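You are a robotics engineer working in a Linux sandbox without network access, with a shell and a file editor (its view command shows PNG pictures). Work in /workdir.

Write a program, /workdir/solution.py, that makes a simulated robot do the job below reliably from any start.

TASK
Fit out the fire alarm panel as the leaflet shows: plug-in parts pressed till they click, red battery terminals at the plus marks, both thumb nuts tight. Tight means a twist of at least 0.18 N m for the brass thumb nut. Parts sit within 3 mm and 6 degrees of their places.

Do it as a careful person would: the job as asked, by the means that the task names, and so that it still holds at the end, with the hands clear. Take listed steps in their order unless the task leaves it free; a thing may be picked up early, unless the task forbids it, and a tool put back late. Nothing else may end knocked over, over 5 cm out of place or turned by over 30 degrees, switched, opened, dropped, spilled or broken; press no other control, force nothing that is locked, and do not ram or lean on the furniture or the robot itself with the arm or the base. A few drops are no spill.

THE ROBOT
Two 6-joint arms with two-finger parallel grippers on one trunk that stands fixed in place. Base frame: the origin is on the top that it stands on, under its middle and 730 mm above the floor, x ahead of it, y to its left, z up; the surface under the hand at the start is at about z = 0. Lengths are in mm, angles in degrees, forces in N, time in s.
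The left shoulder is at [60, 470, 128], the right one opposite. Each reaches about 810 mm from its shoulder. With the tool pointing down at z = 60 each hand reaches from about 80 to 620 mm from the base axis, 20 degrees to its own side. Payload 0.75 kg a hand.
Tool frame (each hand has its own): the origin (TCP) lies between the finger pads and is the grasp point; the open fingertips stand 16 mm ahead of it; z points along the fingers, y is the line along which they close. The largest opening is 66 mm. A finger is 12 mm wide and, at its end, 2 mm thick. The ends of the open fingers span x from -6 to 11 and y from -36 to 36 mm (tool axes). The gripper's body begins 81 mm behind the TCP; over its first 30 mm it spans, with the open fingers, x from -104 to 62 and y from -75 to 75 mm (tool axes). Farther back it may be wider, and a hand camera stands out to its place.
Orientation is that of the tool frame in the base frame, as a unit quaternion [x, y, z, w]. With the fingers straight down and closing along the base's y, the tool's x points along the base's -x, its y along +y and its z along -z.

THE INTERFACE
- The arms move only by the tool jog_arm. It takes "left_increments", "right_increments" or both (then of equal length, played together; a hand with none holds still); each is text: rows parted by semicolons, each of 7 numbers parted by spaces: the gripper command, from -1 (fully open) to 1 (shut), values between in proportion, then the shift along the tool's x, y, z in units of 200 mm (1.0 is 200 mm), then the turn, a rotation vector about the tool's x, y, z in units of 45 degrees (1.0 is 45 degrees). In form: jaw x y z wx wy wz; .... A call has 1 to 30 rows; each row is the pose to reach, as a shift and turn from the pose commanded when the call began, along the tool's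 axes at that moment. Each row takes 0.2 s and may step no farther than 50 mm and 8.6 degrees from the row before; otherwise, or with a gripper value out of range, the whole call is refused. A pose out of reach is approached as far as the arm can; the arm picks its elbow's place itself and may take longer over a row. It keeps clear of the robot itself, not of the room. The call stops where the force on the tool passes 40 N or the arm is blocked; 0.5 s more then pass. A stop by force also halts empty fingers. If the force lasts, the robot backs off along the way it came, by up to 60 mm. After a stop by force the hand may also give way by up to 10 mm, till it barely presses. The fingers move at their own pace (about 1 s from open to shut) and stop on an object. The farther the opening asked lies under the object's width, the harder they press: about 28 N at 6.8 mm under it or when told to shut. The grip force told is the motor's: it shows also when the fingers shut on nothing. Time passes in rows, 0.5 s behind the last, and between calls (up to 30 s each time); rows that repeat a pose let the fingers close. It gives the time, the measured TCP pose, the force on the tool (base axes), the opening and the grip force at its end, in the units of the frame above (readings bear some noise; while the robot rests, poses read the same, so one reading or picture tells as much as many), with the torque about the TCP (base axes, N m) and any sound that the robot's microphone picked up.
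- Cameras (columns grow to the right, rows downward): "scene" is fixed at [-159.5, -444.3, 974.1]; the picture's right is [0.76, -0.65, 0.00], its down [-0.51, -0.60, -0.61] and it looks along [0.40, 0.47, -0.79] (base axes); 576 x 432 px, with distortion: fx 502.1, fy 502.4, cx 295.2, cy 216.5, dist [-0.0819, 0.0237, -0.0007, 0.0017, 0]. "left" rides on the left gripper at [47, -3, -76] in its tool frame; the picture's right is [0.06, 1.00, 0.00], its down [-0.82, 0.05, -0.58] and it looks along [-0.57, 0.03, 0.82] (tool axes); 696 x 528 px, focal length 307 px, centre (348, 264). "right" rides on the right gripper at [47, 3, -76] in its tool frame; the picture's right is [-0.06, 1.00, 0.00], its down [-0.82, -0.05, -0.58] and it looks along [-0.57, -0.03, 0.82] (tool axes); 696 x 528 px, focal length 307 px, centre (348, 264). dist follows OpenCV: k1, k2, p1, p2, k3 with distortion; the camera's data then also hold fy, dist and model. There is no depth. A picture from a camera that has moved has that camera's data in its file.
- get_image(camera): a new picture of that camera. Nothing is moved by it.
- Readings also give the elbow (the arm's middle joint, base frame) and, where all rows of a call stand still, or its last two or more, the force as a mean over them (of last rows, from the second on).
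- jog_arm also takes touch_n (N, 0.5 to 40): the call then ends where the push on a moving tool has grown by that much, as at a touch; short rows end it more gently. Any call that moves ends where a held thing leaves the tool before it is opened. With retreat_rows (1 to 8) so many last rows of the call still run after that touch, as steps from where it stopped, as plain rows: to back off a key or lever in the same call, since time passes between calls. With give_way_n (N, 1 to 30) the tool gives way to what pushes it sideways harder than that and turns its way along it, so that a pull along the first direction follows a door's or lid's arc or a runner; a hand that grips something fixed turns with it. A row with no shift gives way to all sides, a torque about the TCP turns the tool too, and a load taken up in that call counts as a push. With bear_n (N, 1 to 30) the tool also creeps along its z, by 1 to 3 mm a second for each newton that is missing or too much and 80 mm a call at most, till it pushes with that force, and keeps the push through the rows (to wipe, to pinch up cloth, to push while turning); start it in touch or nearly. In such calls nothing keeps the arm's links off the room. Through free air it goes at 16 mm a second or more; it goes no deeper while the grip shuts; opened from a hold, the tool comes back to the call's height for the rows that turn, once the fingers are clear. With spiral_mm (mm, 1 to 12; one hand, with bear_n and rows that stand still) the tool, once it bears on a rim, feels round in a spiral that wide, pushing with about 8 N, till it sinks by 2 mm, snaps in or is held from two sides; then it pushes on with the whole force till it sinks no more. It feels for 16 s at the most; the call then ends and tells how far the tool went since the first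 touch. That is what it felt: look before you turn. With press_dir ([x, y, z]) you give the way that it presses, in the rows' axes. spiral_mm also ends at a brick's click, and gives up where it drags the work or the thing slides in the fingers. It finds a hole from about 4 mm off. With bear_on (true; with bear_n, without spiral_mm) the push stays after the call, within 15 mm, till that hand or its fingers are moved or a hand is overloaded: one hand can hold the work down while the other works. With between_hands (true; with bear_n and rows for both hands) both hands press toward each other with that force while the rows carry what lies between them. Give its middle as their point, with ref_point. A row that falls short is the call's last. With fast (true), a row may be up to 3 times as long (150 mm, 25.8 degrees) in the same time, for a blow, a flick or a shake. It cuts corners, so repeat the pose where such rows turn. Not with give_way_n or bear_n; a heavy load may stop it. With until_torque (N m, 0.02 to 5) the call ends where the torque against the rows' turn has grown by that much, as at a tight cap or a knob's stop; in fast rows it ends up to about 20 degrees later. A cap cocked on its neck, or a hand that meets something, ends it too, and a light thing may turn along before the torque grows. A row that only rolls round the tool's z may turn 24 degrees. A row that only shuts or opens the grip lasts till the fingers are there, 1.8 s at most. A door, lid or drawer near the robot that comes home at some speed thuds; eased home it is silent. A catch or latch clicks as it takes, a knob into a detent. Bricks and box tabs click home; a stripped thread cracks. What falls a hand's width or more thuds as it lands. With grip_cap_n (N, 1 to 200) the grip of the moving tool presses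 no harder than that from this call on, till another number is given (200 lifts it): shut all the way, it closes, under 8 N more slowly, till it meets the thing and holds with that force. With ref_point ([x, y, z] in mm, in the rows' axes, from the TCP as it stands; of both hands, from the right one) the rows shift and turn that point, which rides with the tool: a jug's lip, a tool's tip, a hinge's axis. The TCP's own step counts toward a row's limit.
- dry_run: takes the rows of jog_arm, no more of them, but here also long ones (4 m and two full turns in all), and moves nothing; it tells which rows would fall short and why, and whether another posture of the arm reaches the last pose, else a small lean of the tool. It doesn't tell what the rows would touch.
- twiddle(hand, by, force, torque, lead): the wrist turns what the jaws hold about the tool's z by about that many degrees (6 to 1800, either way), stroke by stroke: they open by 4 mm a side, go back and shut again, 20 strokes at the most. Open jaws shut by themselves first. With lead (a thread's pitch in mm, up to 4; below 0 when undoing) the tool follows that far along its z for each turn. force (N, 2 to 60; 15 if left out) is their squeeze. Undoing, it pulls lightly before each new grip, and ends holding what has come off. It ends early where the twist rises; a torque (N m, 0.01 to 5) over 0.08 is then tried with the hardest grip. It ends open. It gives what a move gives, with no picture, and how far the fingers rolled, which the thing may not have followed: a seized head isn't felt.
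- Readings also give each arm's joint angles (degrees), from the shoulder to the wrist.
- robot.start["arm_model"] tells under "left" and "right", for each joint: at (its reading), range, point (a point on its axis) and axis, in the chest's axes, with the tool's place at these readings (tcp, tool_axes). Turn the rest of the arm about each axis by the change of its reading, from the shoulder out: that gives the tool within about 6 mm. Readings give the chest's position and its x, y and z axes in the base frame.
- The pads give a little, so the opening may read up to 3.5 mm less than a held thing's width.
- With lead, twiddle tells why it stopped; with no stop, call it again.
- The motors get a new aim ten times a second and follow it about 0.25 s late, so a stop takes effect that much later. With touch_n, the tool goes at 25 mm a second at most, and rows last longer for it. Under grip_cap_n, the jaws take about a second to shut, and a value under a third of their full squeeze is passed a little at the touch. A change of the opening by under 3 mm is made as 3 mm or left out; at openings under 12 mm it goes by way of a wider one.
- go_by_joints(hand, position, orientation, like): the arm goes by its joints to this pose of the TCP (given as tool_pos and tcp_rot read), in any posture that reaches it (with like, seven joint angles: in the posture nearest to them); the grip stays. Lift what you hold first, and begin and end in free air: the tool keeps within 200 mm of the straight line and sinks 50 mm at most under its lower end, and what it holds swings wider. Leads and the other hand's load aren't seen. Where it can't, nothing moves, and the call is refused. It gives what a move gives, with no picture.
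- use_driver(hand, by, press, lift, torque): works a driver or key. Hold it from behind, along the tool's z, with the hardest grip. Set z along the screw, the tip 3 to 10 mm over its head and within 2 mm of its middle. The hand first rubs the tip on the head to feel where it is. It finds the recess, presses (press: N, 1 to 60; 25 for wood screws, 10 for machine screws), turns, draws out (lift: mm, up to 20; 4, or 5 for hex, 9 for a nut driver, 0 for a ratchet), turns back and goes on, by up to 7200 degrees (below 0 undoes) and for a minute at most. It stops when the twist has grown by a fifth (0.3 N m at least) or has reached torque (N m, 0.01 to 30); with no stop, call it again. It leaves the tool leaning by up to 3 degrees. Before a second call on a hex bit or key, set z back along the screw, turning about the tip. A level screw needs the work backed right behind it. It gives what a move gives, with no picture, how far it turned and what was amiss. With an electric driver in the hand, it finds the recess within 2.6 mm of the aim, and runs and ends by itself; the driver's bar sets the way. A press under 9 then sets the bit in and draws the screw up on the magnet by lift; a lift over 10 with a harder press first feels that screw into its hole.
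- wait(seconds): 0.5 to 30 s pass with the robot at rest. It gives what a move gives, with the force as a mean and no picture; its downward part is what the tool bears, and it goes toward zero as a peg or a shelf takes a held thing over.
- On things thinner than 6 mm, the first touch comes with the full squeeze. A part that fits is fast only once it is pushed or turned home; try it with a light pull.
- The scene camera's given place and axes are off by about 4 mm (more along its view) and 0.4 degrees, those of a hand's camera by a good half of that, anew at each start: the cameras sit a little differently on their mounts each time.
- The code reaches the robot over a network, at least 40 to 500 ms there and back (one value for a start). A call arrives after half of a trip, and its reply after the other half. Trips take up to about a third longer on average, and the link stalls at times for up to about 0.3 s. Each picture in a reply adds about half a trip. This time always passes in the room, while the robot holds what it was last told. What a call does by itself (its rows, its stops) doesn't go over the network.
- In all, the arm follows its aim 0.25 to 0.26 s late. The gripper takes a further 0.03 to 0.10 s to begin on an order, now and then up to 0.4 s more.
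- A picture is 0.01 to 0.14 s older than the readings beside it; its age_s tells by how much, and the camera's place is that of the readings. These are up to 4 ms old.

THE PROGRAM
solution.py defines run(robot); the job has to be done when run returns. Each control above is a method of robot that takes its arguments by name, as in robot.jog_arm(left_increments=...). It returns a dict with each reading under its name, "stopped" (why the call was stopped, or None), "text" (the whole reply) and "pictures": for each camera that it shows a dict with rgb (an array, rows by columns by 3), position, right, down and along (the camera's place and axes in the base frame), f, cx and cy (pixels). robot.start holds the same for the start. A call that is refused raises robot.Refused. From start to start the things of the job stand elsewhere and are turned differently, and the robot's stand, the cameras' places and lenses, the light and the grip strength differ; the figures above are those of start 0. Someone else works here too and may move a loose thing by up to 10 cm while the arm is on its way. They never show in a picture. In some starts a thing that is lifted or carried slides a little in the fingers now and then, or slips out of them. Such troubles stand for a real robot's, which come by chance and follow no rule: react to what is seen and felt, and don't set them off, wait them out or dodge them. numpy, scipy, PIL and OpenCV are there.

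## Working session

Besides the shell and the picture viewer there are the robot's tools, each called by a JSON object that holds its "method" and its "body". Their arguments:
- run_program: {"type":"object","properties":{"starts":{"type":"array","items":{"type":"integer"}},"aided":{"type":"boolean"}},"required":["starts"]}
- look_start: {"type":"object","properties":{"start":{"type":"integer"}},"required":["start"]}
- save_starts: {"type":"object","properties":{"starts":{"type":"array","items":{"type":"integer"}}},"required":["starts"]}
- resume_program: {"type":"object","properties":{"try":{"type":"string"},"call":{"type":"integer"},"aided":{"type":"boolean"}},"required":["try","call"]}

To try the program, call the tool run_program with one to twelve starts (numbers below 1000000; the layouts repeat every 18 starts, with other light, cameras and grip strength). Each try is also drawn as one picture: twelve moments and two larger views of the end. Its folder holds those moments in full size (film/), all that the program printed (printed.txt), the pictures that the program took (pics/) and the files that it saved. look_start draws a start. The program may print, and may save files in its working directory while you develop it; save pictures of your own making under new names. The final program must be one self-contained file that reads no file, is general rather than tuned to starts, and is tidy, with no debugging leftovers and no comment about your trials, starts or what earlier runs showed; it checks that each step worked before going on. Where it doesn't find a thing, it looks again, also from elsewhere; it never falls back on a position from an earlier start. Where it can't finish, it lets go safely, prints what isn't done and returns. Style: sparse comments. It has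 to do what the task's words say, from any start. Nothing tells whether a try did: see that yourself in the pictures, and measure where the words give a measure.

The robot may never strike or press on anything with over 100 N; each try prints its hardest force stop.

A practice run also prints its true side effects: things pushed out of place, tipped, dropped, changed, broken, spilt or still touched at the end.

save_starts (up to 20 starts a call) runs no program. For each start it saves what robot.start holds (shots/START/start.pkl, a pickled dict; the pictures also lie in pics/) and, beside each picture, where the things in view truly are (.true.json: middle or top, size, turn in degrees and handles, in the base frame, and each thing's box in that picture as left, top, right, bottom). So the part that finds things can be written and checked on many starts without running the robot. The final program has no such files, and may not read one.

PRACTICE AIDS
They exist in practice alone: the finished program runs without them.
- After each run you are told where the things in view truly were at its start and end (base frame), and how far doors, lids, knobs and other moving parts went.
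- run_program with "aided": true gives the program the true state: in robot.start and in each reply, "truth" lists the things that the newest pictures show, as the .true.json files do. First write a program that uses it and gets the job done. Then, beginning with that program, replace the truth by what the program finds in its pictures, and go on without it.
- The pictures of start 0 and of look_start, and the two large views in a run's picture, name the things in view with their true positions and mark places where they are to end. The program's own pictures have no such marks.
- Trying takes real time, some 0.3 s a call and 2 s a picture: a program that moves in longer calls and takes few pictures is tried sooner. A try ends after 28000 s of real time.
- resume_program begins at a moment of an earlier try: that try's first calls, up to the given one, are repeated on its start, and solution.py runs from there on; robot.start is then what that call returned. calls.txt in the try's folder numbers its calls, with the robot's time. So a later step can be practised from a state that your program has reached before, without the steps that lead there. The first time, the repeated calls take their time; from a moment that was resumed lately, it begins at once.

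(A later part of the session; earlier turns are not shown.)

```bash
cd /workdir; cat src/20_edges.py src/25_detect.py src/27_held.py
```

```text
# ---------------------------------------------------------------- fitting models to pictures

class View:
    """A hand camera's picture, with the pose that it is believed to have."""

    def __init__(self, picture, camera, mount, gap):
        self.camera, self.mount, self.gap = camera, mount, gap
        self.f, self.centre = picture['f'], np.array([picture['cx'], picture['cy']], float)
        self.image = picture['rgb'].astype(np.float32)
        self.height, self.width = self.image.shape[:2]
        self.free = ~self.covered([solid.moved(self.tool) for solid in finger_solids(gap)], 4, True)

    @property
    def tool(self):
        return self.camera @ inv(self.mount)

    @property
    def eye(self):
        return self.camera[:3, 3]

    def table_tint(self):
        """The camera's colour cast, from the grey table to the sides of the robot."""
        uv = np.stack(np.meshgrid(np.arange(2, self.width, 5), np.arange(2, self.height, 5)), -1).reshape(-1, 2)
        x, y, _ = self.at_height(uv, 0).T
        uv = uv[self.free[uv[:, 1], uv[:, 0]] & (x > 120) & (x < 560) & (np.abs(y) < 540) & (np.abs(y) > 240)]
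        colours = self.image[uv[:, 1], uv[:, 0]]
        return np.median(colours / (colours.mean(1, keepdims=True) + 1), 0) if len(uv) > 300 else np.ones(3)

    def balance(self, tint):
        """Scales the picture so that the table has its usual grey."""
        small = cv2.resize(self.image, None, fx=0.125, fy=0.125, interpolation=cv2.INTER_AREA) / tint
        level = small.mean(2)
        greys = level[(np.ptp(small, axis=2) < 0.04 * level) & (level > 75)]
        gain = TABLE[0] / np.percentile(greys, 60) if len(greys) > 250 else 0.95
        self.image *= (np.clip(gain, 0.55, 1.6) / tint).astype(np.float32)
        self.soft = cv2.GaussianBlur(self.image, (0, 0), 0.9)
        small, level = small * np.clip(gain, 0.55, 1.6), level * np.clip(gain, 0.55, 1.6)
        weight = ((np.ptp(small, axis=2) < 0.06 * level) & (level > 75) & (level < 155)).astype(float)[..., None]
        local = (cv2.GaussianBlur(small * weight, (0, 0), 6) + 0.01 * TABLE) \
            / (cv2.GaussianBlur(weight, (0, 0), 6)[..., None] + 0.01)
        self.even = self.soft * cv2.resize(TABLE / local, (self.width, self.height)).astype(np.float32)

    def project(self, points):
        seen = carry(inv(self.camera), points)
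        return seen[..., :2] / np.maximum(seen[..., 2:], 1.0) * self.f + self.centre

    def rays(self, pixels):
        flat = (np.asarray(pixels, float) - self.centre) / self.f
        return np.concatenate([flat, np.ones_like(flat[..., :1])], -1) @ self.camera[:3, :3].T

    def at_height(self, pixels, z):
        rays = self.rays(pixels)
        return self.eye + rays * (z - self.eye[2]) / np.minimum(rays[..., 2:], -1e-3)

    def shows(self, points, margin=5):
        uv = self.project(points)
        inside = ((uv >= margin) & (uv < np.array([self.width, self.height]) - margin)).all(-1)
        inside &= carry(inv(self.camera), points)[..., 2] > 15
        cell = np.where(inside[..., None], uv, 0).astype(int)
        return inside & self.free[cell[..., 1], cell[..., 0]]

    def covered(self, solids, grow=0, to_bottom=False):
        mask = np.zeros((self.height, self.width), np.uint8)
        for solid in solids:
            if carry(inv(self.camera), solid.corners)[:, 2].max() < 15:
                continue
            uv = np.clip(self.project(solid.corners), -4000, 4000)
            if to_bottom:
                uv = np.r_[uv, np.c_[uv[len(uv) // 2:, 0], np.full(len(uv) // 2, self.height)]]
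            cv2.fillConvexPoly(mask, cv2.convexHull(np.round(uv).astype(np.int32)), 1)
        return cv2.dilate(mask, np.ones((2 * grow + 1,) * 2, np.uint8)) > 0

    def box(self, points, grow=0):
        uv = self.project(points)
        return uv.min(0) - grow, uv.max(0) + grow

    def scenery(self, solids, low=(0, 0), high=(696, 528)):
        """A model of those solids that reach into this part of the picture."""
        boxes = [self.box(solid.corners) for solid in solids]
        solids = [solid for solid, (a, b) in zip(solids, boxes) if (a < high).all() and (b > low).all()]
        return Model(solids) if solids else None

    def sees(self, points, solids, margin=5):
        """Which points show in the picture and are hidden by none of the solids."""
        shown, scenery = self.shows(points, margin), self.scenery(solids)
        if scenery and shown.any():
            depth = carry(inv(self.camera), points[shown])[:, 2]
            shown[shown] = scenery.cast(self, np.eye(4), self.project(points[shown]))[2] > depth - 3
        return shown

    def sample(self, pixels, image=None):
        grid = np.asarray(pixels, np.float32).reshape(len(pixels), -1, 2)
        values = cv2.remap(self.image if image is None else image, grid, None, cv2.INTER_LINEAR,
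                           borderMode=cv2.BORDER_REPLICATE)
        return values.reshape(*np.shape(pixels)[:-1], -1)


class Model:
    """Solids whose edges can be looked for in a picture."""

    def __init__(self, solids):
        self.solids = solids
        counts = [len(s.levels) for s in solids]
        self.first = np.cumsum([0] + counts[:-1])
        self.owner = np.repeat(np.arange(len(solids)), counts)
        self.normals = np.vstack([s.normals for s in solids]).astype(np.float32)
        self.levels = np.concatenate([s.levels for s in solids]).astype(np.float32)
        self.colours = np.array([s.colour for s in solids], float)[self.owner]
        self.opaque = np.array([s.colour != CLEAR for s in solids])[self.owner]
        self.edges = np.vstack([s.edges for s in solids])
        self.edge_owner = np.repeat(np.arange(len(solids)), [len(s.edges) for s in solids])
        self.corners = np.vstack([s.corners for s in solids])

    def cast(self, view, T, pixels):
        """The solid (or -1), the face and the depth seen at these pixels."""
        slope = (view.rays(pixels) @ T[:3, :3]).astype(np.float32) @ self.normals.T
        slope[np.abs(slope) < 1e-9] = 1e-9
        reach = (self.levels - self.normals @ carry(inv(T), view.eye).astype(np.float32)) / slope
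        entries = np.where(slope < 0, reach, -1e9)
        enter = np.maximum.reduceat(entries, self.first, 1)
        leave = np.minimum.reduceat(np.where(slope > 0, reach, 1e9), self.first, 1)
        enter = np.where((enter < leave) & (enter > 0), enter, 1e9)
        solid, depth = enter.argmin(1), enter.min(1)
        face = np.where(self.owner == solid[:, None], entries, -2e9).argmax(1)
        return np.where(depth < 1e8, solid, -1), face, depth

    def shades(self, T):
        return self.colours * (1 - 0.42 * self.opaque * np.clip(1 - self.normals @ T[2, :3], 0, 1))[:, None]

    def marks(self, view, T, spacing, scenery=None):
        """Visible points on the edges: place, normal in the picture, colour step, solids on both sides."""
        start, along = self.edges[:, 0], self.edges[:, 1] - self.edges[:, 0]
        ends = np.clip(view.project(carry(T, self.edges)), -700, 1400)
        length = np.linalg.norm(ends[:, 1] - ends[:, 0], axis=1)
        count = np.maximum(np.round(length / spacing), length > spacing / 2).astype(int)
        edge = np.repeat(np.arange(len(count)), count)
        part = (np.arange(len(edge)) - np.repeat(np.cumsum(count) - count, count) + 0.5) / count[edge]
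        points = start[edge] + along[edge] * part[:, None]
        keep = view.shows(carry(T, points))
        points, edge = points[keep], edge[keep]
        uv = view.project(carry(T, points))
        normal = unit(view.project(carry(T, points + 0.01 * along[edge])) - uv)[:, ::-1] * [-1, 1]
        depth = carry(inv(view.camera) @ T, points)[:, 2]
        own, clear, step, sides = False, True, 0, []
        for side in (-1, 1):
            solid, face, seen = self.cast(view, T, uv + 0.6 * side * normal)
            colour = np.where(solid[:, None] < 0, TABLE, self.shades(T)[face])
            own = own | (solid == self.edge_owner[edge]) & (np.abs(seen - depth) < 3)
            if scenery:
                _, face, other = scenery.cast(view, np.eye(4), uv + 1.5 * side * normal)
                colour = np.where((other < seen - 3)[:, None], scenery.shades(np.eye(4))[face], colour)
                seen = np.minimum(seen, other + 1)
            clear, step = clear & (seen > depth - 3), step + side * colour
            sides.append(solid)
        keep = own & clear & (np.linalg.norm(step, axis=1) > 12)
        return points[keep], normal[keep], step[keep], np.stack(sides, 1)[keep]


def find_edges(view, pixels, normals, steps, reach, signed):
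    """The shift along each normal to the edge that fits the colour step best, and its weight."""
    run = np.arange(-reach - 1, reach + 1.01, 0.5)
    line = pixels[:, None] + normals[:, None] * run[:, None]
    tangent = (normals[:, ::-1] * [1, -1])[:, None]
    profile = sum(view.sample(line + tangent * k) for k in (-1.5, 0, 1.5)) / 3
    change, run = profile[:, 3:] - profile[:, :-3], (run[3:] + run[:-3]) / 2
    gain = np.where(signed[:, None], (change * unit(steps)[:, None]).sum(2), np.linalg.norm(change, axis=2))
    peak = (gain[:, 1:-1] >= gain[:, 2:]) & (gain[:, 1:-1] > gain[:, :-2])
    score = np.where(peak, gain[:, 1:-1] * (1 - 0.5 * (run[1:-1] / reach) ** 2), -1)
    best, row = score.argmax(1) + 1, np.arange(len(pixels))
    a, b, c = gain[row, best - 1], gain[row, best], gain[row, best + 1]
    found = (score.max(1) > 3.5) & (b > 0.1 * signed * np.linalg.norm(steps, axis=1))
    moves = run[best] + 0.5 * np.clip((a - c) / (2 * (a - 2 * b + c) - 1e-9), -0.5, 0.5)
    return moves, np.where(found, np.minimum(b / 25, 1), 0)


class Fit:
    """A model's pose refined on a picture's edges, under a Gaussian prior on its twist from the guess."""

    def __init__(self, model, view, guess, spread, reaches=(6, 4, 2.5, 2), spacing=5, scenery=None, choose=None):
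        spread = np.asarray(spread, float)
        prior = np.linalg.inv(spread) if spread.ndim == 2 else np.diag(spread ** -2)
        self.pose, self.share, self.count, self.information, marked = guess, 0.0, 0, np.zeros((6, 6)), None
        for reach in reaches:
            if marked is None or np.abs(offset(self.pose, marked) / [4, 4, 4, 2, 2, 2]).max() > 1:
                marked = self.pose
                points, normals, steps, sides = model.marks(view, marked, spacing, scenery)
                use, signed = choose(points, steps, sides) if choose else (np.ones(len(points), bool),) * 2
                points, normals, steps, sides, signed = (a[use] for a in (points, normals, steps, sides, signed))
            if len(points) < 8:
                self.share, self.count = 0.0, 0
                return
            pixels = view.project(carry(self.pose, points))
            moves, strength = find_edges(view, pixels, normals, steps, reach, signed)
            goal = (pixels * normals).sum(1) + moves
            for softness in (1.0, 0.5, 0.33, 0.33):
                world = carry(self.pose, points)
                seen = carry(inv(view.camera), world)
                miss = goal - (view.project(world) * normals).sum(1)
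                pull = np.c_[normals, -(normals * seen[:, :2]).sum(1) / seen[:, 2]] * view.f / seen[:, 2:]
                pull = pull @ view.camera[:3, :3].T
                J = np.c_[pull, np.radians(np.cross(world - self.pose[:3, 3], pull))]
                weight = 2.5 * strength / (1 + (miss / (softness * reach)) ** 2) ** 2
                self.information = J.T @ (J * weight[:, None])
                wish = J.T @ (weight * miss) + prior @ offset(guess, self.pose)
                self.pose = nudge(self.pose, np.linalg.solve(self.information + prior, wish))
            self.points, self.sides, self.count = points, sides, len(points)
            self.matched = (strength > 0) & (np.abs(miss) < 1)
            self.share = float(self.matched.mean())


def best_of(model, view, guesses, reach, spacing=14):
    """Among poses, each slid over the picture by up to reach pixels, the one that lies best on edges."""
    soft = cv2.GaussianBlur(view.image, (0, 0), 1.5)
    slopes = np.concatenate([cv2.Sobel(soft, -1, 1, 0), cv2.Sobel(soft, -1, 0, 1)], 2) * view.free[..., None] / 8
    points, normals, steps, _ = model.marks(view, guesses[0], spacing)
    if len(points) < 20:
        return guesses[0]
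    wanted = np.c_[unit(steps) * normals[:, :1], unit(steps) * normals[:, 1:]].astype(np.float32)
    slides = np.array(list(itertools.product(np.arange(-reach, reach + 1, 2), repeat=2)))
    found = []
    for guess in guesses:
        pixels = np.round(view.project(carry(guess, points))).astype(int)
        cell = np.clip(pixels + slides[:, None], 0, [view.width - 1, view.height - 1])
        score = np.clip((slopes[cell[..., 1], cell[..., 0]] * wanted).sum(2), -6, 6).mean(1)
        found.append((score.max(), guess, slides[score.argmax()]))
    _, guess, slide = max(found, key=lambda item: item[0])
    middle = carry(guess, points).mean(0)
    return shift(*(view.at_height(view.project(middle) + slide, middle[2]) - middle)) @ guess


# ---------------------------------------------------------------- recognising loose parts

def likeness(rgb, colour, light, sheen=0.0, tolerance=4.0):
    """How well pixels fit a surface of this colour under some light in that range, from 0 to 1."""
    colour = np.array(colour, np.float32)
    level, hue = rgb.mean(-1), colour - colour.mean()
    tinge = rgb - level[..., None]
    lit = np.clip(tinge @ hue / (hue @ hue) if size(hue) > 20 else level / colour.mean(), *light)
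    rest = level - lit * colour.mean()
    rest -= np.clip(rest, -5 - sheen / 4, sheen)
    off = ((tinge - lit[..., None] * hue) ** 2).sum(-1) / (tolerance + 0.13 * lit * size(hue)) ** 2
    return np.exp(-0.5 * (off + (rest / 6) ** 2))


def surface(rgb, kind, solid, facing_up, shade=1.0):
    if kind is COVER:
        blue = (rgb[..., 2] - rgb[..., 0]) / (rgb.mean(-1) + 1)
        tinted = np.clip((blue - 0.015) / 0.04, 0, 1) * likeness(rgb, solid.colour, (0.5, 1.3), 0, 12)
        return np.maximum(tinted, 0.8 * (rgb.min(-1) > 185))
    if max(solid.colour) < 80 and solid is not kind.solids[0]:
        return likeness(rgb, solid.colour, (0.25, 1.9 if facing_up else 1.3), 5, 6)
    light = kind.light if facing_up else (0.27 * kind.light[0], 0.7 * kind.light[1] - 0.25 * (kind is RELAY))
    sheen = kind.sheen if solid is kind.solids[0] else 60
    return likeness(rgb, solid.colour, (shade * light[0], light[1]), sheen if facing_up else 0.6 * sheen, kind.tolerance)


def bare(rgb, kind):
    return 1 - surface(rgb, kind, kind.solids[0], True) if kind is COVER else likeness(rgb, TABLE, (0.6, 1.1), 0, 5)


class Patch:
    """A piece of a picture round a place, with the evidence for each of a kind's surfaces."""

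    def __init__(self, view, kind, place, slack, solids, shade=1.0):
        self.view, self.kind, self.model = view, kind, Model(kind.solids)
        radius = size(kind.extent) / 2
        cube = np.array(list(itertools.product((-1, 1), repeat=3))) * 0.8
        inner, outer = view.box(place + cube * (radius + 2)), view.box(place + cube * (radius + 2 + slack))
        self.step = max(np.sqrt(np.prod(inner[1] - inner[0])) / (46 if radius < 40 else 80), 1)
        self.rim = int(np.clip((inner[0] - outer[0]).max() / self.step, 1, 40))
        count = np.minimum(((inner[1] - inner[0]) / self.step).astype(int), 160) + 2 * self.rim
        self.pixels = inner[0] + (np.stack(np.meshgrid(*map(np.arange, count)), -1) - self.rim) * self.step
        self.scenery = view.scenery(solids, *outer)
        self.shown = view.sample(self.pixels, np.pad(view.free[1:-1, 1:-1], 1).astype(np.float32))[..., 0] > 0.5
        ground = self.shown.copy()
        if self.scenery:
            depth = self.scenery.cast(view, np.eye(4), self.pixels.reshape(-1, 2))[2].reshape(ground.shape)
            ground &= depth > 1e8
            self.shown &= depth > carry(inv(view.camera), place)[2] - 3
        rgb = view.sample(self.pixels, view.soft)
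        greys = rgb[ground & (np.ptp(rgb, axis=2) < 0.09 * rgb.mean(2)) & (rgb.mean(2) > 68)]
        self.rgb = rgb = rgb * (TABLE / np.median(greys, 0) if len(greys) > 0.15 * ground.size else np.ones(3))
        self.likes = np.array([surface(rgb, kind, solid, up, shade) for solid in kind.solids for up in (False, True)])
        other = np.maximum(bare(rgb, kind), 0.35)
        gains = self.likes - other
        self.gains = (np.concatenate([gains, -np.maximum(gains[:2].max(0), 0)[None] * ground]) * self.shown)

    def window(self, maps):
        return maps[..., self.rim:-self.rim, self.rim:-self.rim]

    def labels(self, T):
        """Which surface each pixel of the window would show; the last label is a band round the part."""
        pixels = self.pixels[self.rim:-self.rim, self.rim:-self.rim]
        solid, face, _ = self.model.cast(self.view, T, pixels.reshape(-1, 2))
        labels = np.where(solid < 0, -1, 2 * solid + (self.model.normals @ T[2, :3] > 0.7)[face])
        labels = labels.reshape(pixels.shape[:2])
        band = cv2.dilate((labels >= 0).astype(np.uint8), np.ones((7, 7), np.uint8)) > 0
        return np.where(band & (labels < 0), len(self.gains) - 1, labels)

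    def slide(self, T, level):
        """The best score within the slack, and the pose that has it: as high as before, or as far from the camera."""
        labels = self.labels(T)
        scores = sum(cv2.matchTemplate(gain.astype(np.float32), (labels == i).astype(np.float32), cv2.TM_CCORR)
                     for i, gain in enumerate(self.gains))
        row, column = np.unravel_index(scores.argmax(), scores.shape)
        centre = carry(T, self.kind.centre)
        pixel = self.view.project(centre) + (np.array([column, row]) - self.rim) * self.step
        place = self.view.at_height(pixel, centre[2]) if level else \
            self.view.eye + unit(self.view.rays(pixel)) * size(centre - self.view.eye)
        return scores.max(), shift(*(place - centre)) @ T

    def judge(self, T):
        """The score, the share of the part that looks right, the share of it in view, and the spill round it."""
        labels, shown = self.labels(T), self.window(self.shown)
        body, band = (labels >= 0) & (labels < len(self.likes)), labels == len(self.likes)
        gains = np.take_along_axis(self.window(self.gains), np.maximum(labels, 0)[None], 0)[0] * (labels >= 0)
        likes = np.take_along_axis(self.window(self.likes), np.clip(labels, 0, len(self.likes) - 1)[None], 0)[0]
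        core = (cv2.erode(body.astype(np.uint8), np.ones((3, 3), np.uint8)) > 0) & shown
        if core.sum() < 12:
            return 0, 0, 0, 1
        return gains.sum(), likes[core].mean(), shown[body].mean(), -gains[band].mean()


def rests_of(kind):
    if kind is BAR:
        return [(UPRIGHT, 180), ((0, 1, 0), 180)]
    if kind is BATTERY:
        return [(up, 360) for up in (UPRIGHT, (0, 1, 0), (1, 0, 0), (-1, 0, 0))]
    if kind is COVER:
        return [(UPRIGHT, 180)]
    if kind.round:
        return [(UPRIGHT, 1), ((0, 1, 0), 360), ((0, 0, -1), 1)]
    return [(UPRIGHT, 180), ((0, 1, 0), 360), ((1, 0, 0), 360), ((0, 0, -1), 180)]


def locate(view, kind, guesses, slack, solids, spread=(4, 4, 1.0, 0.4, 0.4, 6), level=True):
    """The part near one of the guessed poses, or None."""
    place = np.mean([carry(T, kind.centre) for T in guesses], 0)
    patch = Patch(view, kind, place, slack, solids)
    centred, found = Model([solid.moved(shift(*-kind.centre)) for solid in kind.solids]), []
    ranked, tried = sorted((patch.slide(T, level) for T in guesses), key=lambda item: -item[0]), collections.Counter()
    for score, T in ranked:
        up = Thing(kind, T).up
        if score <= 0 or tried[up] > 2 or score < (0.8 if tried[up] else 0.6) * ranked[0][0]:
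            continue
        tried[up] += 1
        reaches = np.maximum(np.array([3, 2, 1.2, 1, 1]) * patch.step, 2).round()
        fit = Fit(centred, view, T @ shift(*kind.centre), spread, reaches, max(patch.step * 1.5, 2.5), patch.scenery)
        T = fit.pose @ shift(*-kind.centre)
        score, right, shown, spill = patch.judge(T)
        found.append((score * fit.share, T, fit.share, right, shown, spill))
    DBG['last'] = (0, 0, 0, 0, patch, guesses[0], [])  # DBG
    if not found:
        return None
    _, T, share, right, shown, spill = max(found, key=lambda item: item[0])
    DBG['last'] = (share, right, shown, spill, patch, T, [f[0] for f in found])  # DBG
    if share < 0.55 or right < 0.5 or shown < 0.55 or spill > (0.3 if kind is BATTERY else 0.17):
        return None
    return Thing(kind, T, share * right * shown * (1 - spill), size(view.eye - place))


def blobs(view, kind, ground):
    """Places where the kind's colour shows in about the right amount."""
    ground = ground[::2, ::2]
    rgb, mask = view.even[::2, ::2][ground], np.zeros(ground.shape, np.uint8)
    mask[ground] = np.maximum(*(surface(rgb, kind, kind.solids[0], up) for up in (False, True))) - bare(rgb, kind) > 0.4
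    _, _, stats, middles = cv2.connectedComponentsWithStats(cv2.morphologyEx(mask, cv2.MORPH_OPEN, np.ones((2, 2), np.uint8)))
    a, b, c = sorted(kind.extent)
    for area, middle in zip(stats[1:, 4], middles[1:] * 2):
        place = view.at_height(middle, a * 0.7)
        ray = carry(inv(view.camera), place)
        area *= (2 * ray[2] / view.f) ** 2 * ray[2] / size(ray)
        if 0.25 * a * c < area < 1.3 * (a * b + b * c + a * c) and size(ray) < 420:
            yield place


def search(view, kind, place, solids):
    step = 7.5 if kind.extent[0] > 60 else 15
    guesses = [shift(*place[:2]) @ turn('z', yaw) @ kind.resting(up)
               for up, span in rests_of(kind) for yaw in np.arange(0, span, step)]
    DBG['searches'] = DBG.get('searches', 0) + 1  # DBG
    return locate(view, kind, guesses, 8 + 0.2 * kind.extent[0], solids)


def any_edge(points, steps, sides):
    return np.ones(len(points), bool), np.zeros(len(points), bool)


def by_outline(view, kind, expected, pivot, axis, angles, slides, spread, scenery=None):
    """Turns and slides a part in the pivot's frame till it lies on edges; returns its pose and how sure that is.

    Close to the hand a part is in its shadow, so edges of either sign count.
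    """
    points, normals, _, _ = Model(kind.solids).marks(view, expected, 4, scenery)
    if len(points) < 20:
        return expected, 0.0
    soft = cv2.GaussianBlur(np.sqrt(view.image + 10), (0, 0), 1.1)
    slopes = np.concatenate([cv2.Sobel(soft, -1, 1, 0), cv2.Sobel(soft, -1, 0, 1)], 2)
    local, slides, found = carry(inv(pivot) @ expected, points), np.array(list(itertools.product(*slides))), []
    weights = 1 / ((normals @ normals.T) ** 4).sum(1)
    for angle in angles:
        places = carry(pivot, carry(turn(axis, angle), local) + slides[:, None])
        cell = np.clip(np.round(view.project(places)).astype(int), 0, [view.width - 1, view.height - 1])
        slope = slopes[cell[..., 1], cell[..., 0]]
        across = np.linalg.norm(slope[..., :3] * normals[:, :1] + slope[..., 3:] * normals[:, 1:], axis=2)
        along = np.linalg.norm(slope[..., :3] * normals[:, 1:] - slope[..., 3:] * normals[:, :1], axis=2)
        scores = np.clip((across - along) / 1.2, 0, 1) @ weights / weights.sum()
        scores -= 0.08 * np.minimum(np.hypot(np.linalg.norm(slides / [3, 3, 5], axis=1), angle / 6), 1.5)
        found.append((scores.max(), angle, slides[scores.argmax()]))
    score, angle, slide = max(found, key=lambda item: item[0])
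    start = shift(*slide) @ turn(axis, angle) @ inv(pivot) @ expected
    axes = np.kron(np.eye(2), pivot[:3, :3])
    fit = Fit(Model([solid.moved(start) for solid in kind.solids]), view, pivot, axes @ np.diag(np.square(spread)) @ axes.T,
              (3, 2, 2), 3, scenery, any_edge)
    DBG['held'] = (score, angle, slide, fit.share)  # DBG
    return fit.pose @ start, fit.share * score


def in_fingers(view, kind, expected):
    """How a part sits in the hand, and how sure that is."""
    T, sure = by_outline(view, kind, view.tool @ expected, view.tool @ shift(*(TIP - [0, 0, 6])), 'y', np.arange(-21, 22, 3),
                         (np.arange(-8, 8.1, 0.5), (-0.6, 0, 0.6), np.arange(-9, 9.1, 0.75)), (1.5, 0.4, 1.5, 0.5, 1.5, 0.5))
    return inv(view.tool) @ T, sure


def confirm(view, kind, expected, solids):
    """A part close under the hand, if it stands about as expected, or None."""
    centre, run = carry(expected, kind.centre), np.arange(-8, 8.1, 0.6)
    patch = Patch(view, kind, centre, 9, solids, shade=0.5)
    angles = [0] if kind.round and abs(expected[2, 2]) > 0.9 else np.arange(-4, 5) * min(3, 150 / kind.extent[0])
    T, sure = by_outline(view, kind, expected, shift(*centre), 'z', angles, (run, run, [0]), (1.5, 1.5, 1, 0.4, 0.4, 2), patch.scenery)
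    right = Patch(view, kind, carry(T, kind.centre), 1, solids, shade=0.5).judge(T)[1]
    DBG['conf'] = (sure, 1, right, T)  # DBG
    return Thing(kind, T) if sure > 0.55 and right > 0.55 or kind is COVER and sure > 0.42 else None
```

```bash
cd /workdir; cat src/30_arm.py src/40_world.py
```

```text
# ---------------------------------------------------------------- the arms

UPPER_ARM, ELBOW_CRANK, FOREARM, HAND, REACH = 305.85, 11.23, 300.0, 199.7, 603.0
JOINT_LOW = np.array([-120, -95, 19, -100, 12, -171.0])
JOINT_HIGH = np.array([120, 67, 153, 100, 123, 171.0])
STIFFNESS = np.array([2.0, 5.2, 4.2, 1.0, 2.2, 0.5])  # N m per degree
HEAVY = np.array([False, True, True, False, False, False])
NO_FORCE = np.zeros(3)


def gravity_load(q):
    """Roughly how hard gravity turns each joint."""
    forearm = turn('y', q[1] + q[2])
    wrist = forearm @ turn('z', q[3])
    moment = np.cross((wrist @ turn('y', q[4]))[:3, 2], [0, 0, -1])
    elbow = forearm[0, 2] + 0.15 * moment[1]
    shoulder = elbow + 1.3 * np.sin(np.radians(q[1] + ELBOW_CRANK))
    return np.array([0, shoulder, elbow, moment @ forearm[:3, 2], moment @ wrist[:3, 1], 0])


def slopes(function, q):
    """The twist of a pose for a degree at each joint."""
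    T = function(q)
    return np.array([offset(function(q + step), T) for step in np.eye(6) * 0.01]).T * 100


class Arm:
    """One arm. Joint vectors are as read; `errors` (offsets, flex, camera mount) turn them into true poses.

    The joints stick: `slack` tells for each, from -1 to 1, to which side of its play it was last driven.
    """

    def __init__(self, robot, side):
        self.robot, self.side, self.sign = robot, side, -1 if side == 'left' else 1
        model = robot.start['arm_model'][side]
        self.shoulder = np.round(robot.start['chest position']) + model['point'][1]
        self.errors, self.base = np.zeros(16), np.eye(4)
        self.slack, self.opening, self.clicked = np.zeros(6), 66.0, False
        self.read(robot.start)
        self.anchor()
        picture = robot.start['pictures'][side]
        axes = Rotation.from_matrix(np.array([picture['right'], picture['down'], picture['along']]).T).as_matrix()
        camera = pose(axes, picture['position'])
        self.stated_mount = inv(self.forward(self.q)) @ camera
        self.tint = View(picture, camera, self.stated_mount, self.gap).table_tint()

    def read(self, reply):
        side, weights = self.side, 1 / np.r_[[0.15] * 3, [0.035] * 3]
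        DBG['time'] = reply['time_s']; DBG['calls'] += 1  # DBG
        stated = pose(Rotation.from_quat(reply[side + '_tcp_rot']).as_matrix(), reply[side + '_tool_pos'])
        angles = np.delete(reply[side + '_joint angles'], 2)
        J, miss = slopes(self.forward, angles) * weights[:, None], offset(stated, self.forward(angles)) * weights
        self.q = angles + np.linalg.solve(J.T @ J + np.eye(6) / 0.03 ** 2, J.T @ miss)
        self.gap, self.force = reply[side + '_finger_gap'], self.base[:3, :3] @ reply[side + '_contact_force']
        self.text, self.stopped = reply['text'], reply['stopped']
        self.clicked |= 'snap' in self.text
        if 'heard' in self.text or 'short' in self.text: log('   TEXT', [l for l in self.text.split('\n') if 'heard' in l or 'short' in l])  # DBG
        return reply

    def elbow(self, q):
        return shift(*self.shoulder) @ turn('z', self.sign * q[0]) @ turn('y', q[1] + ELBOW_CRANK) @ shift(z=UPPER_ARM)

    def forward(self, q):
        wrist = self.elbow(q) @ turn('y', q[2] - ELBOW_CRANK) @ shift(z=FOREARM) @ turn('z', self.sign * q[3])
        return wrist @ turn('y', q[4]) @ turn('z', self.sign * q[5]) @ shift(z=HAND)

    def inverse(self, T):
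        w = T[:3, 3] - HAND * T[:3, 2] - self.shoulder
        reach = np.clip(size(w), 10, UPPER_ARM + FOREARM - 1e-6)
        bend = np.degrees(np.arccos((reach ** 2 - UPPER_ARM ** 2 - FOREARM ** 2) / (2 * UPPER_ARM * FOREARM)))
        lift = np.degrees(np.arctan2(size(w[:2]), w[2])
                          - np.arccos((reach ** 2 + UPPER_ARM ** 2 - FOREARM ** 2) / (2 * reach * UPPER_ARM)))
        M = (turn('z', heading(w)) @ turn('y', lift + bend)).T[:3, :3] @ T[:3, :3]
        return np.array([self.sign * heading(w), lift - ELBOW_CRANK, bend + ELBOW_CRANK, self.sign * heading(M[:, 2]),
                         np.degrees(np.arccos(np.clip(M[2, 2], -1, 1))), self.sign * heading([-M[2, 0], M[2, 1]])])

    @staticmethod
    def bend(q, errors):
        return errors[:6] + np.r_[0, errors[6:10], 0] * gravity_load(q)

    def tool(self, q=None):
        q = self.q if q is None else q
        return self.base @ self.forward(q + self.bend(q, self.errors))

    def mount(self):
        return nudge(self.stated_mount, self.errors[10:])

    def aim(self, T):
        q = self.inverse(inv(self.base) @ T)
        return q - self.bend(q - self.errors[:6], self.errors)

    def reachable(self, T):
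        """The pose, leaning just so far that the wrist is within reach."""
        ray = T[:3, 3] - carry(self.base, self.shoulder)
        allowed = np.arccos(np.clip((size(ray) ** 2 + HAND ** 2 - REACH ** 2) / (2 * size(ray) * HAND), -1, 1))
        excess = np.degrees(np.arccos(np.clip(unit(ray) @ T[:3, 2], -1, 1)) - allowed)
        return nudge(T, np.r_[0, 0, 0, excess * unit(np.cross(T[:3, 2], ray))]) if excess > 0 else T

    def margin(self, T):
        """Degrees left to the nearest joint limit at this pose."""
        q = self.aim(T)
        return float(min((q - JOINT_LOW).min(), (JOINT_HIGH - q).min()))

    def rest_pose(self):
        return self.base @ pointing((260, -self.sign * 440, 210))

    def viewing(self, target, distance, yaw, lean, row=200):
        """The tool pose that shows the target in the middle of that row of the picture."""
        T = pointing((0, 0, 0), yaw, lean)
        camera = T @ self.mount()
        return shift(*(target - carry(camera, distance * unit(np.array([0, (row - 264) / 307, 1]))))) @ T

    def look(self):
        reply = self.robot.get_image(camera=self.side)
        picture = reply['pictures'][self.side]
        DBG['calls'] += 1; DBG['keys'] = list(reply)  # DBG
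        view = View(picture, self.tool() @ self.mount(), self.mount(), self.gap)
        view.arm, view.q = self, self.q
        view.balance(self.tint)
        view.index = len(DBG['pics']); DBG['pics'].append(dict(pic={k: v for k, v in picture.items() if k != 'rgb'}, side=self.side, q=self.q, gap=self.gap, camera=view.camera, mount=view.mount, base=self.base, tint=self.tint, truth=reply.get('truth'), time=DBG['time'], call=DBG['calls']))  # DBG
        return view

    def command(self, q, slack):
        """The pose to ask for so that the joints, which sag and stick, come to rest at q."""
        load = gravity_load(q)[1]
        sag = np.array([0, 0.65 * load - 0.5, 0, 0, 0, 0])
        friction = np.array([0.14, 0.4 + 0.13 * abs(load), 0.4, 0.17, 0.2, 0.2])
        return self.forward(q - sag + friction * slack)

    def give(self, q, force):
        """How far the joints yield when the fingertips push with that force."""
        return np.degrees(slopes(lambda q: self.tool(q) @ shift(*TIP), q)[:3].T / 1000) @ force / STIFFNESS

    def fine(self, q, point=shift(*TIP)):
        """Joint steps that take a point a millimetre along x and y, sparing the heavy joints, and straight down."""
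        J, side = slopes(lambda q: self.tool(q) @ point, q), np.zeros((6, 3))
        side[[0, 4, 5]] = np.linalg.inv(J[np.ix_([0, 1, 5], [0, 4, 5])])
        down = -J[2] / STIFFNESS * HEAVY
        down -= side @ (J @ down)[[0, 1, 5]]
        return side[:, :2], down / -(J[2] @ down)

    def anchor(self):
        """Takes the present pose, which has to be in free air, as the outcome of the standing command."""
        self.aimed, self.ordered = self.q, self.command(self.q, self.slack)

    def jog(self, rows, **options):
        jaw = np.clip(1 - self.opening / 33, -1, 1)
        text = '; '.join(' '.join('%.5f' % v for v in (jaw, *row[:3] / 200, *row[3:] / 45)) for row in rows)
        self.ordered = self.ordered @ nudge(np.eye(4), rows[-1])
        self.read(self.robot.jog_arm(**{self.side + '_increments': text}, **options))
        if self.stopped or 'now the measured one' in self.text:
            self.aimed, self.ordered = self.q, self.forward(self.q)
        if self.stopped:
            log('   stopped:', self.stopped)  # DBG
            raise Trouble('the %s arm was %s' % (self.side, self.stopped))

    def steer(self, steps):
        """Goes through joint vectors, each with its slack and with a further turn that makes the joints push."""
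        poses = [self.ordered]
        for q, slack, push in steps:
            start = poses[-1]
            change = offset(self.command(q + push, slack), start)
            count = int(max(size(change[:3]) / 48, size(change[3:]) / 8.3)) + 1
            poses += [nudge(start, change * k / count) for k in range(1, count + 1)]
        self.aimed, self.slack, _ = steps[-1]
        while len(poses) > 1:
            rows = [offset(inv(poses[0]) @ T, np.eye(4)) for T in poses[1:31]]
            rows = list(itertools.takewhile(lambda row: size(row[3:]) < 170, rows))
            self.ordered = poses[0]
            self.jog(rows)
            poses = [self.ordered] + poses[len(rows) + 1:]

    def between(self, start, goal, step):
        change = offset(self.forward(goal), self.forward(start))
        count = int(max(size(change[:3]) / step, size(change[3:]) / 6.5, np.abs(goal - start).max() / 6.5)) + 1
        return [start + (goal - start) * k / count for k in range(1, count + 1)]

    def traced(self, path):
        """Steps through these joint vectors, with the slack that each move takes up."""
        steps = [(self.aimed, self.slack, 0)]
        for q in path:
            steps.append((q, np.clip(steps[-1][1] + (q - steps[-1][0]) / 0.08, -1, 1), 0))
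        return steps[1:]

    def follow(self, stations, step=30.0):
        """Moves through joint vectors in free air."""
        legs = zip([self.aimed, *stations], stations)
        self.steer(self.traced([q for a, b in legs for q in self.between(a, b, step)]))
        self.anchor()

    def straight(self, *goals, step=12.0):
        path = []
        for start, goal in zip([self.tool(self.aimed), *goals], goals):
            change = offset(goal, start)
            count = int(max(size(change[:3]) / step, size(change[3:]) / 6)) + 1
            path += [self.aim(self.reachable(nudge(start, change * k / count))) for k in range(1, count + 1)]
        return path

    def slide(self, *goals, step=12.0):
        """Moves the tool in straight lines through these poses."""
        self.follow(self.straight(*goals, step=step))

    def settle(self, goal, within, tries=3, by=()):
        """Comes down to the pose, each time from the same side of the joints' play; returns what is left over."""
        q = self.aim(self.reachable(goal))
        down = self.fine(q)[1]
        above = q - 3 * down - np.where(down < 0, -0.17, 0.17)
        lead = self.straight(*by, self.tool(above))[:-1]
        for _ in range(tries):
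            self.follow([*lead, above, above, q])
            miss, lead = offset(self.tool(q) @ shift(*TIP), self.tool() @ shift(*TIP)), []
            log('      settle', miss)  # DBG
            if size(miss * [1, 1, 0.5, 0.5, 0.5, 1]) < within:
                break
        return miss

    def set_jaws(self, opening, **options):
        self.opening = opening
        self.jog([np.zeros(6)], **options)


class Calibration:
    """Finds where the panel stands and the arms' errors from the hand cameras' views of panel and fingers."""

    ARM_SPREAD = np.r_[2, 1.5, 1.5, 4, 2, 2, [0.4] * 4, 2.5, 2.5, 4, [0.3] * 3]
    SPREAD = np.r_[60, 60, 2.5, 10, ARM_SPREAD, ARM_SPREAD]
    NOISE = np.r_[[0.45] * 3, [0.1] * 3]

    def __init__(self, arms):
        self.arms, self.sightings, self.mounts = arms, [], {}
        self.start_at(np.zeros(3), 0)

    def start_at(self, place, yaw):
        self.guess = np.r_[place[:2], 0, yaw, np.zeros(32)]
        self.values, self.covariance = self.guess.copy(), np.diag(self.SPREAD ** 2)
        self.publish()

    def columns(self, arm):
        return np.r_[0:4, np.arange(16) + 4 + 16 * self.arms.index(arm)]

    @staticmethod
    def base(values):
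        return inv(shift(*values[:3]) @ turn('z', values[3]))

    def publish(self):
        for arm in self.arms:
            arm.base, arm.errors = self.base(self.values), self.values[self.columns(arm)[4:]]

    def camera(self, arm, q, own):
        return self.base(own) @ arm.forward(q + arm.bend(q, own[4:])) @ nudge(arm.stated_mount, own[14:])

    def linearised(self, arm, q):
        own = self.values[self.columns(arm)]
        camera, J = self.camera(arm, q, own), np.zeros((6, len(self.values)))
        for column, step in zip(self.columns(arm), np.eye(len(own)) * 0.01):
            J[:, column] = offset(self.camera(arm, q, own + step), camera) / 0.01
        return camera, J

    @staticmethod
    def lever(camera):
        """Turns a twist about the camera into the same motion about the work frame's origin."""
        L = np.eye(6)
        L[:3, 3:] = np.radians(np.cross(camera[:3, 3], np.eye(3)).T)
        return L

    def spread(self, view):
        """The covariance of the panel's apparent pose in this view."""
        camera, J = self.linearised(view.arm, view.q)
        L = self.lever(camera)
        return L @ (J @ self.covariance @ J.T + np.diag(self.NOISE ** 2)) @ L.T

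    def add_panel(self, view, fit):
        camera = inv(fit.pose) @ view.camera
        L = self.lever(view.camera)
        noise = np.linalg.inv(L.T @ fit.information @ L + 1e-4 * np.eye(6)) + np.diag(self.NOISE ** 2)
        self.sightings.append([view.arm, view.q, camera, np.linalg.inv(noise), None])
        self.solve()

    def add_fingers(self, arm, place):
        self.mounts[arm] = place - arm.stated_mount[:3, 3]
        self.solve()

    def solve(self):
        for _ in range(2):
            H = np.diag(self.SPREAD ** -2.0)
            wish = H @ self.guess
            for arm, place in self.mounts.items():
                columns, weight = self.columns(arm)[14:17], np.array([0.5, 0.3, 0.5]) ** -2
                H[columns, columns] += weight
                wish[columns] += weight * place
            for sighting in self.sightings:
                arm, q, seen, weight, linear = sighting
                if linear is None or np.abs(linear[0] - self.values).max() > 0.5:
                    camera, J = self.linearised(arm, q)
                    linear = sighting[4] = self.values, J, offset(seen, camera) + J @ self.values
                H += linear[1].T @ weight @ linear[1]
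                wish += linear[1].T @ weight @ linear[2]
            self.covariance = np.linalg.inv(H)
            self.values = self.covariance @ wish
        self.publish()


# ---------------------------------------------------------------- what stands where

WORK_AREA = np.array([[-440, -456], [340, 560]])
LEAFLET_WIDTH, LEAFLET_HEIGHT, LEAFLET_LEAN = 420, 297, 30


def block(x0, x1, y0, y1, top):
    return shift((x0 + x1) / 2, (y0 + y1) / 2), np.array([(x1 - x0) / 2, (y1 - y0) / 2, top]), 0


def post(place, radius, top):
    return shift(*place[:2]), np.array([radius, radius, top]), radius


def solid_of(box, colour=BLACK):
    T, half, rounding = box
    outline = circle(0, 0, 2 * half[0], 10) if rounding else rectangle(0, 0, *2 * half[:2])
    return prism(outline, -half[2] * (T[2, 3] > 0), half[2], colour).moved(T)


def corners_of(box, scale=1.0):
    return carry(box[0], np.array(list(itertools.product((-1, 1), repeat=3))) * box[1] * scale)


class Space:
    """Obstacles: boxes, each a pose, three half lengths and the radius of its edges along z."""

    def __init__(self, boxes):
        poses, self.halves, self.radii = map(np.array, zip(*boxes))
        self.axes, self.places = poses[:, :3, :3], poses[:, None, :3, 3]

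    def distances(self, points, chosen=slice(None)):
        over = np.abs((points - self.places[chosen]) @ self.axes[chosen]) - self.halves[chosen, None]
        radii = self.radii[chosen, None]
        flat = np.hypot(np.maximum(over[..., 0] + radii, 0), np.maximum(over[..., 1] + radii, 0)) - radii
        return np.hypot(np.maximum(flat, 0), np.maximum(over[..., 2], 0))

    def clearance(self, points):
        """Each point's distance from the nearest obstacle, at least where that is under 60 mm."""
        middle = points.mean(0, keepdims=True)
        near = self.distances(middle)[:, 0] < np.linalg.norm(points - middle, axis=1).max() + 60
        return self.distances(points, near).min(0, initial=200)


def find_leaflet(views):
    """The pose of the leaflet's foot, from its pale outline in several views."""
    t, lean = np.linspace(0.04, 0.96, 14), np.radians(LEAFLET_LEAN)
    slope, across = np.array([np.sin(lean), 0, np.cos(lean)]), np.array([0, 1.0, 0])
    outline = np.r_[np.outer(t - 0.5, across) * LEAFLET_WIDTH,
                    np.vstack([np.outer(t, slope) * LEAFLET_HEIGHT + side * across * LEAFLET_WIDTH / 2 for side in (-1, 1)])]
    inward = np.repeat([slope, across, -across], len(t), 0)
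    pictures = [cv2.GaussianBlur(view.image @ np.float32([2.3, 0.3, -1.6]), (0, 0), 1.5) for view in views]
    for view, picture in zip(views, pictures):
        picture[~view.free | view.covered([solid_of(block(-100, 100, -165, 165, RIM_TOP))], 2)] = np.nan
    best = np.array([148.0, 0.0, 0.0])
    for spans, steps, width in (((48, 120, 12), (6, 8, 3), 6), ((8, 10, 3), (2, 2, 0.75), 3)):
        tries = best + np.array(list(itertools.product(*(np.arange(-a, a + 0.1, b) for a, b in zip(spans, steps)))))
        tries = tries[tries[:, 0] - 165 * np.abs(np.radians(tries[:, 2])) > 92]
        poses = np.array([shift(x, y) @ turn('z', yaw) for x, y, yaw in tries])
        inner, outer = ((outline + side * width * inward) @ poses[:, :3, :3].transpose(0, 2, 1) + poses[:, None, :3, 3]
                        for side in (1, -1))
        scores = 0
        for view, picture in zip(views, pictures):
            step = view.sample(view.project(inner), picture) - view.sample(view.project(outer), picture)
            scores += np.nansum(np.clip(step[..., 0], -30, 30) * view.shows(inner), 1)
        best = tries[scores.argmax()]
    log('leaflet', best, scores.max())  # DBG
    return shift(*best[:2]) @ turn('z', best[2])


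class World:
    def __init__(self, arms, leaflet):
        self.arms, self.things = arms, []
        self.panel = panel_solids()
        face = leaflet @ turn('y', LEAFLET_LEAN) @ shift(30, 0, LEAFLET_HEIGHT / 2)
        self.leaflet = face, np.array([31, LEAFLET_WIDTH / 2 + 2, LEAFLET_HEIGHT / 2]), 0
        behind = leaflet @ shift(160), np.array([90, LEAFLET_WIDTH / 2, 110]), 0
        self.stands = [post(arms[0].base[:3, 3], radius, top) for radius, top in ((52, 50), (40, 900))]
        for arm in arms:
            self.stands += [post(carry(arm.base, arm.shoulder), radius, top) for radius, top in ((104, 22), (72, 200))]
        (_, y0), (x1, y1) = WORK_AREA
        beyond = [block(x1, 900, -900, 900, 900), block(-900, x1, y1 + 30, 900, 130),
                  block(-170, x1, -900, y0, 88), block(125, x1, -900, y0 - 10, 300)]
        tray = [block(-100, 100, -165, 165, BLOCK_TOP), block(-74, -42, 63, 141, BLOCK_TOP + SOCKET_DEPTH)]
        tray += [block(x - 2, x + 2, -165, 165, RIM_TOP) for x in (-98.5, 98.5)]
        tray += [block(-100, 100, y - 2, y + 2, RIM_TOP) for y in (-163.5, 163.5)]
        self.studs = [post((0, y), 3, STUD_TOP) for y in STUDS]
        self.fixed = [self.leaflet, behind, *self.stands, *beyond, *tray, *self.studs]
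        lugs = [block(-13, 13, y - 12, y + 12, 2) for y in (-174, 174)]
        self.backdrop = [solid_of(box, (175, 170, 160)) for box in (self.leaflet, behind, *lugs)]
        self.backdrop += map(solid_of, self.stands)

    def loose(self, kind=None):
        return [thing for thing in self.things if not thing.fitted and kind in (None, thing.kind)]

    def missing(self):
        return [kind for kind in KINDS if sum(thing.kind is kind for thing in self.things) < kind.count]

    def solids(self, but=None):
        return self.panel + self.backdrop + [s for thing in self.things if thing is not but for s in thing.solids()]

    def space(self, arm, but=None):
        other = self.arms[1 - self.arms.index(arm)]
        idle = other.rest_pose() @ shift(-25, 0, -100), np.array([95, 80, 120]), 0
        return Space([*self.fixed, idle, *(thing.box() for thing in self.things if thing is not but)])

    def ground(self, view):
        """The pixels that should show the bare table."""
        pixels = np.stack(np.meshgrid(np.arange(0, view.width, 4), np.arange(0, view.height, 4)), -1)
        places = view.at_height(pixels + 1.5, 10)[..., :2]
        inside = ((places > WORK_AREA[0]) & (places < WORK_AREA[1])).all(-1).astype(np.uint8)
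        inside = cv2.resize(inside, (view.width, view.height), interpolation=cv2.INTER_NEAREST) > 0
        return inside & view.free & ~view.covered(self.solids(), 3)

    def take_in(self, view):
        """Follows the known loose parts in a view, and adds those that are new."""
        for thing in sorted(self.loose(), key=lambda thing: size(thing.centre - view.eye)):
            distance, solids = size(thing.centre - view.eye), self.solids(thing)
            if distance > 380 or view.shows(corners_of(thing.box(), 0.8)).mean() < 0.6:
                continue
            seen = locate(view, thing.kind, [thing.pose], 9, solids)
            if seen:
                thing.misses = 0
                if seen.quality / distance > 0.8 * thing.quality / thing.distance or size(seen.centre - thing.centre) > 8:
                    thing.lay(seen.pose)
                    thing.quality, thing.distance = seen.quality, distance
            elif view.sees(corners_of(thing.box()), solids).all():
                log('   missed', thing.kind.name, thing.centre, np.array(DBG['last'][:4]))  # DBG
                thing.misses += 1
                if thing.misses > 1:
                    self.things.remove(thing)
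        ground, solids = self.ground(view), self.solids()
        if not ground.any():
            return
        found = [search(view, kind, place, solids) for kind in KINDS for place in blobs(view, kind, ground)]
        for thing in sorted(filter(None, found), key=lambda thing: -thing.quality):
            self.add(thing.lay(thing.pose))

    def add(self, thing):
        """Takes a find as real unless something better known stands in its place."""
        def overlaps(a, b):
            return Space([b]).clearance(np.r_[corners_of(a, 0.5), [a[0][:3, 3]]]).min() == 0

        rivals = [other for other in self.things if overlaps(thing.box(), other.box()) or overlaps(other.box(), thing.box())]
        if thing.quality > 0.4 and all(not other.fitted and other.quality < 0.85 * thing.quality for other in rivals) \
                and not any(overlaps(thing.box(), box) for box in (self.leaflet, *self.stands)):
            log('   new', thing.kind.name, thing.centre, thing.up, '%.2f' % thing.quality, [o.kind.name for o in rivals])  # DBG
            self.things = [other for other in self.things if other not in rivals] + [thing]
```

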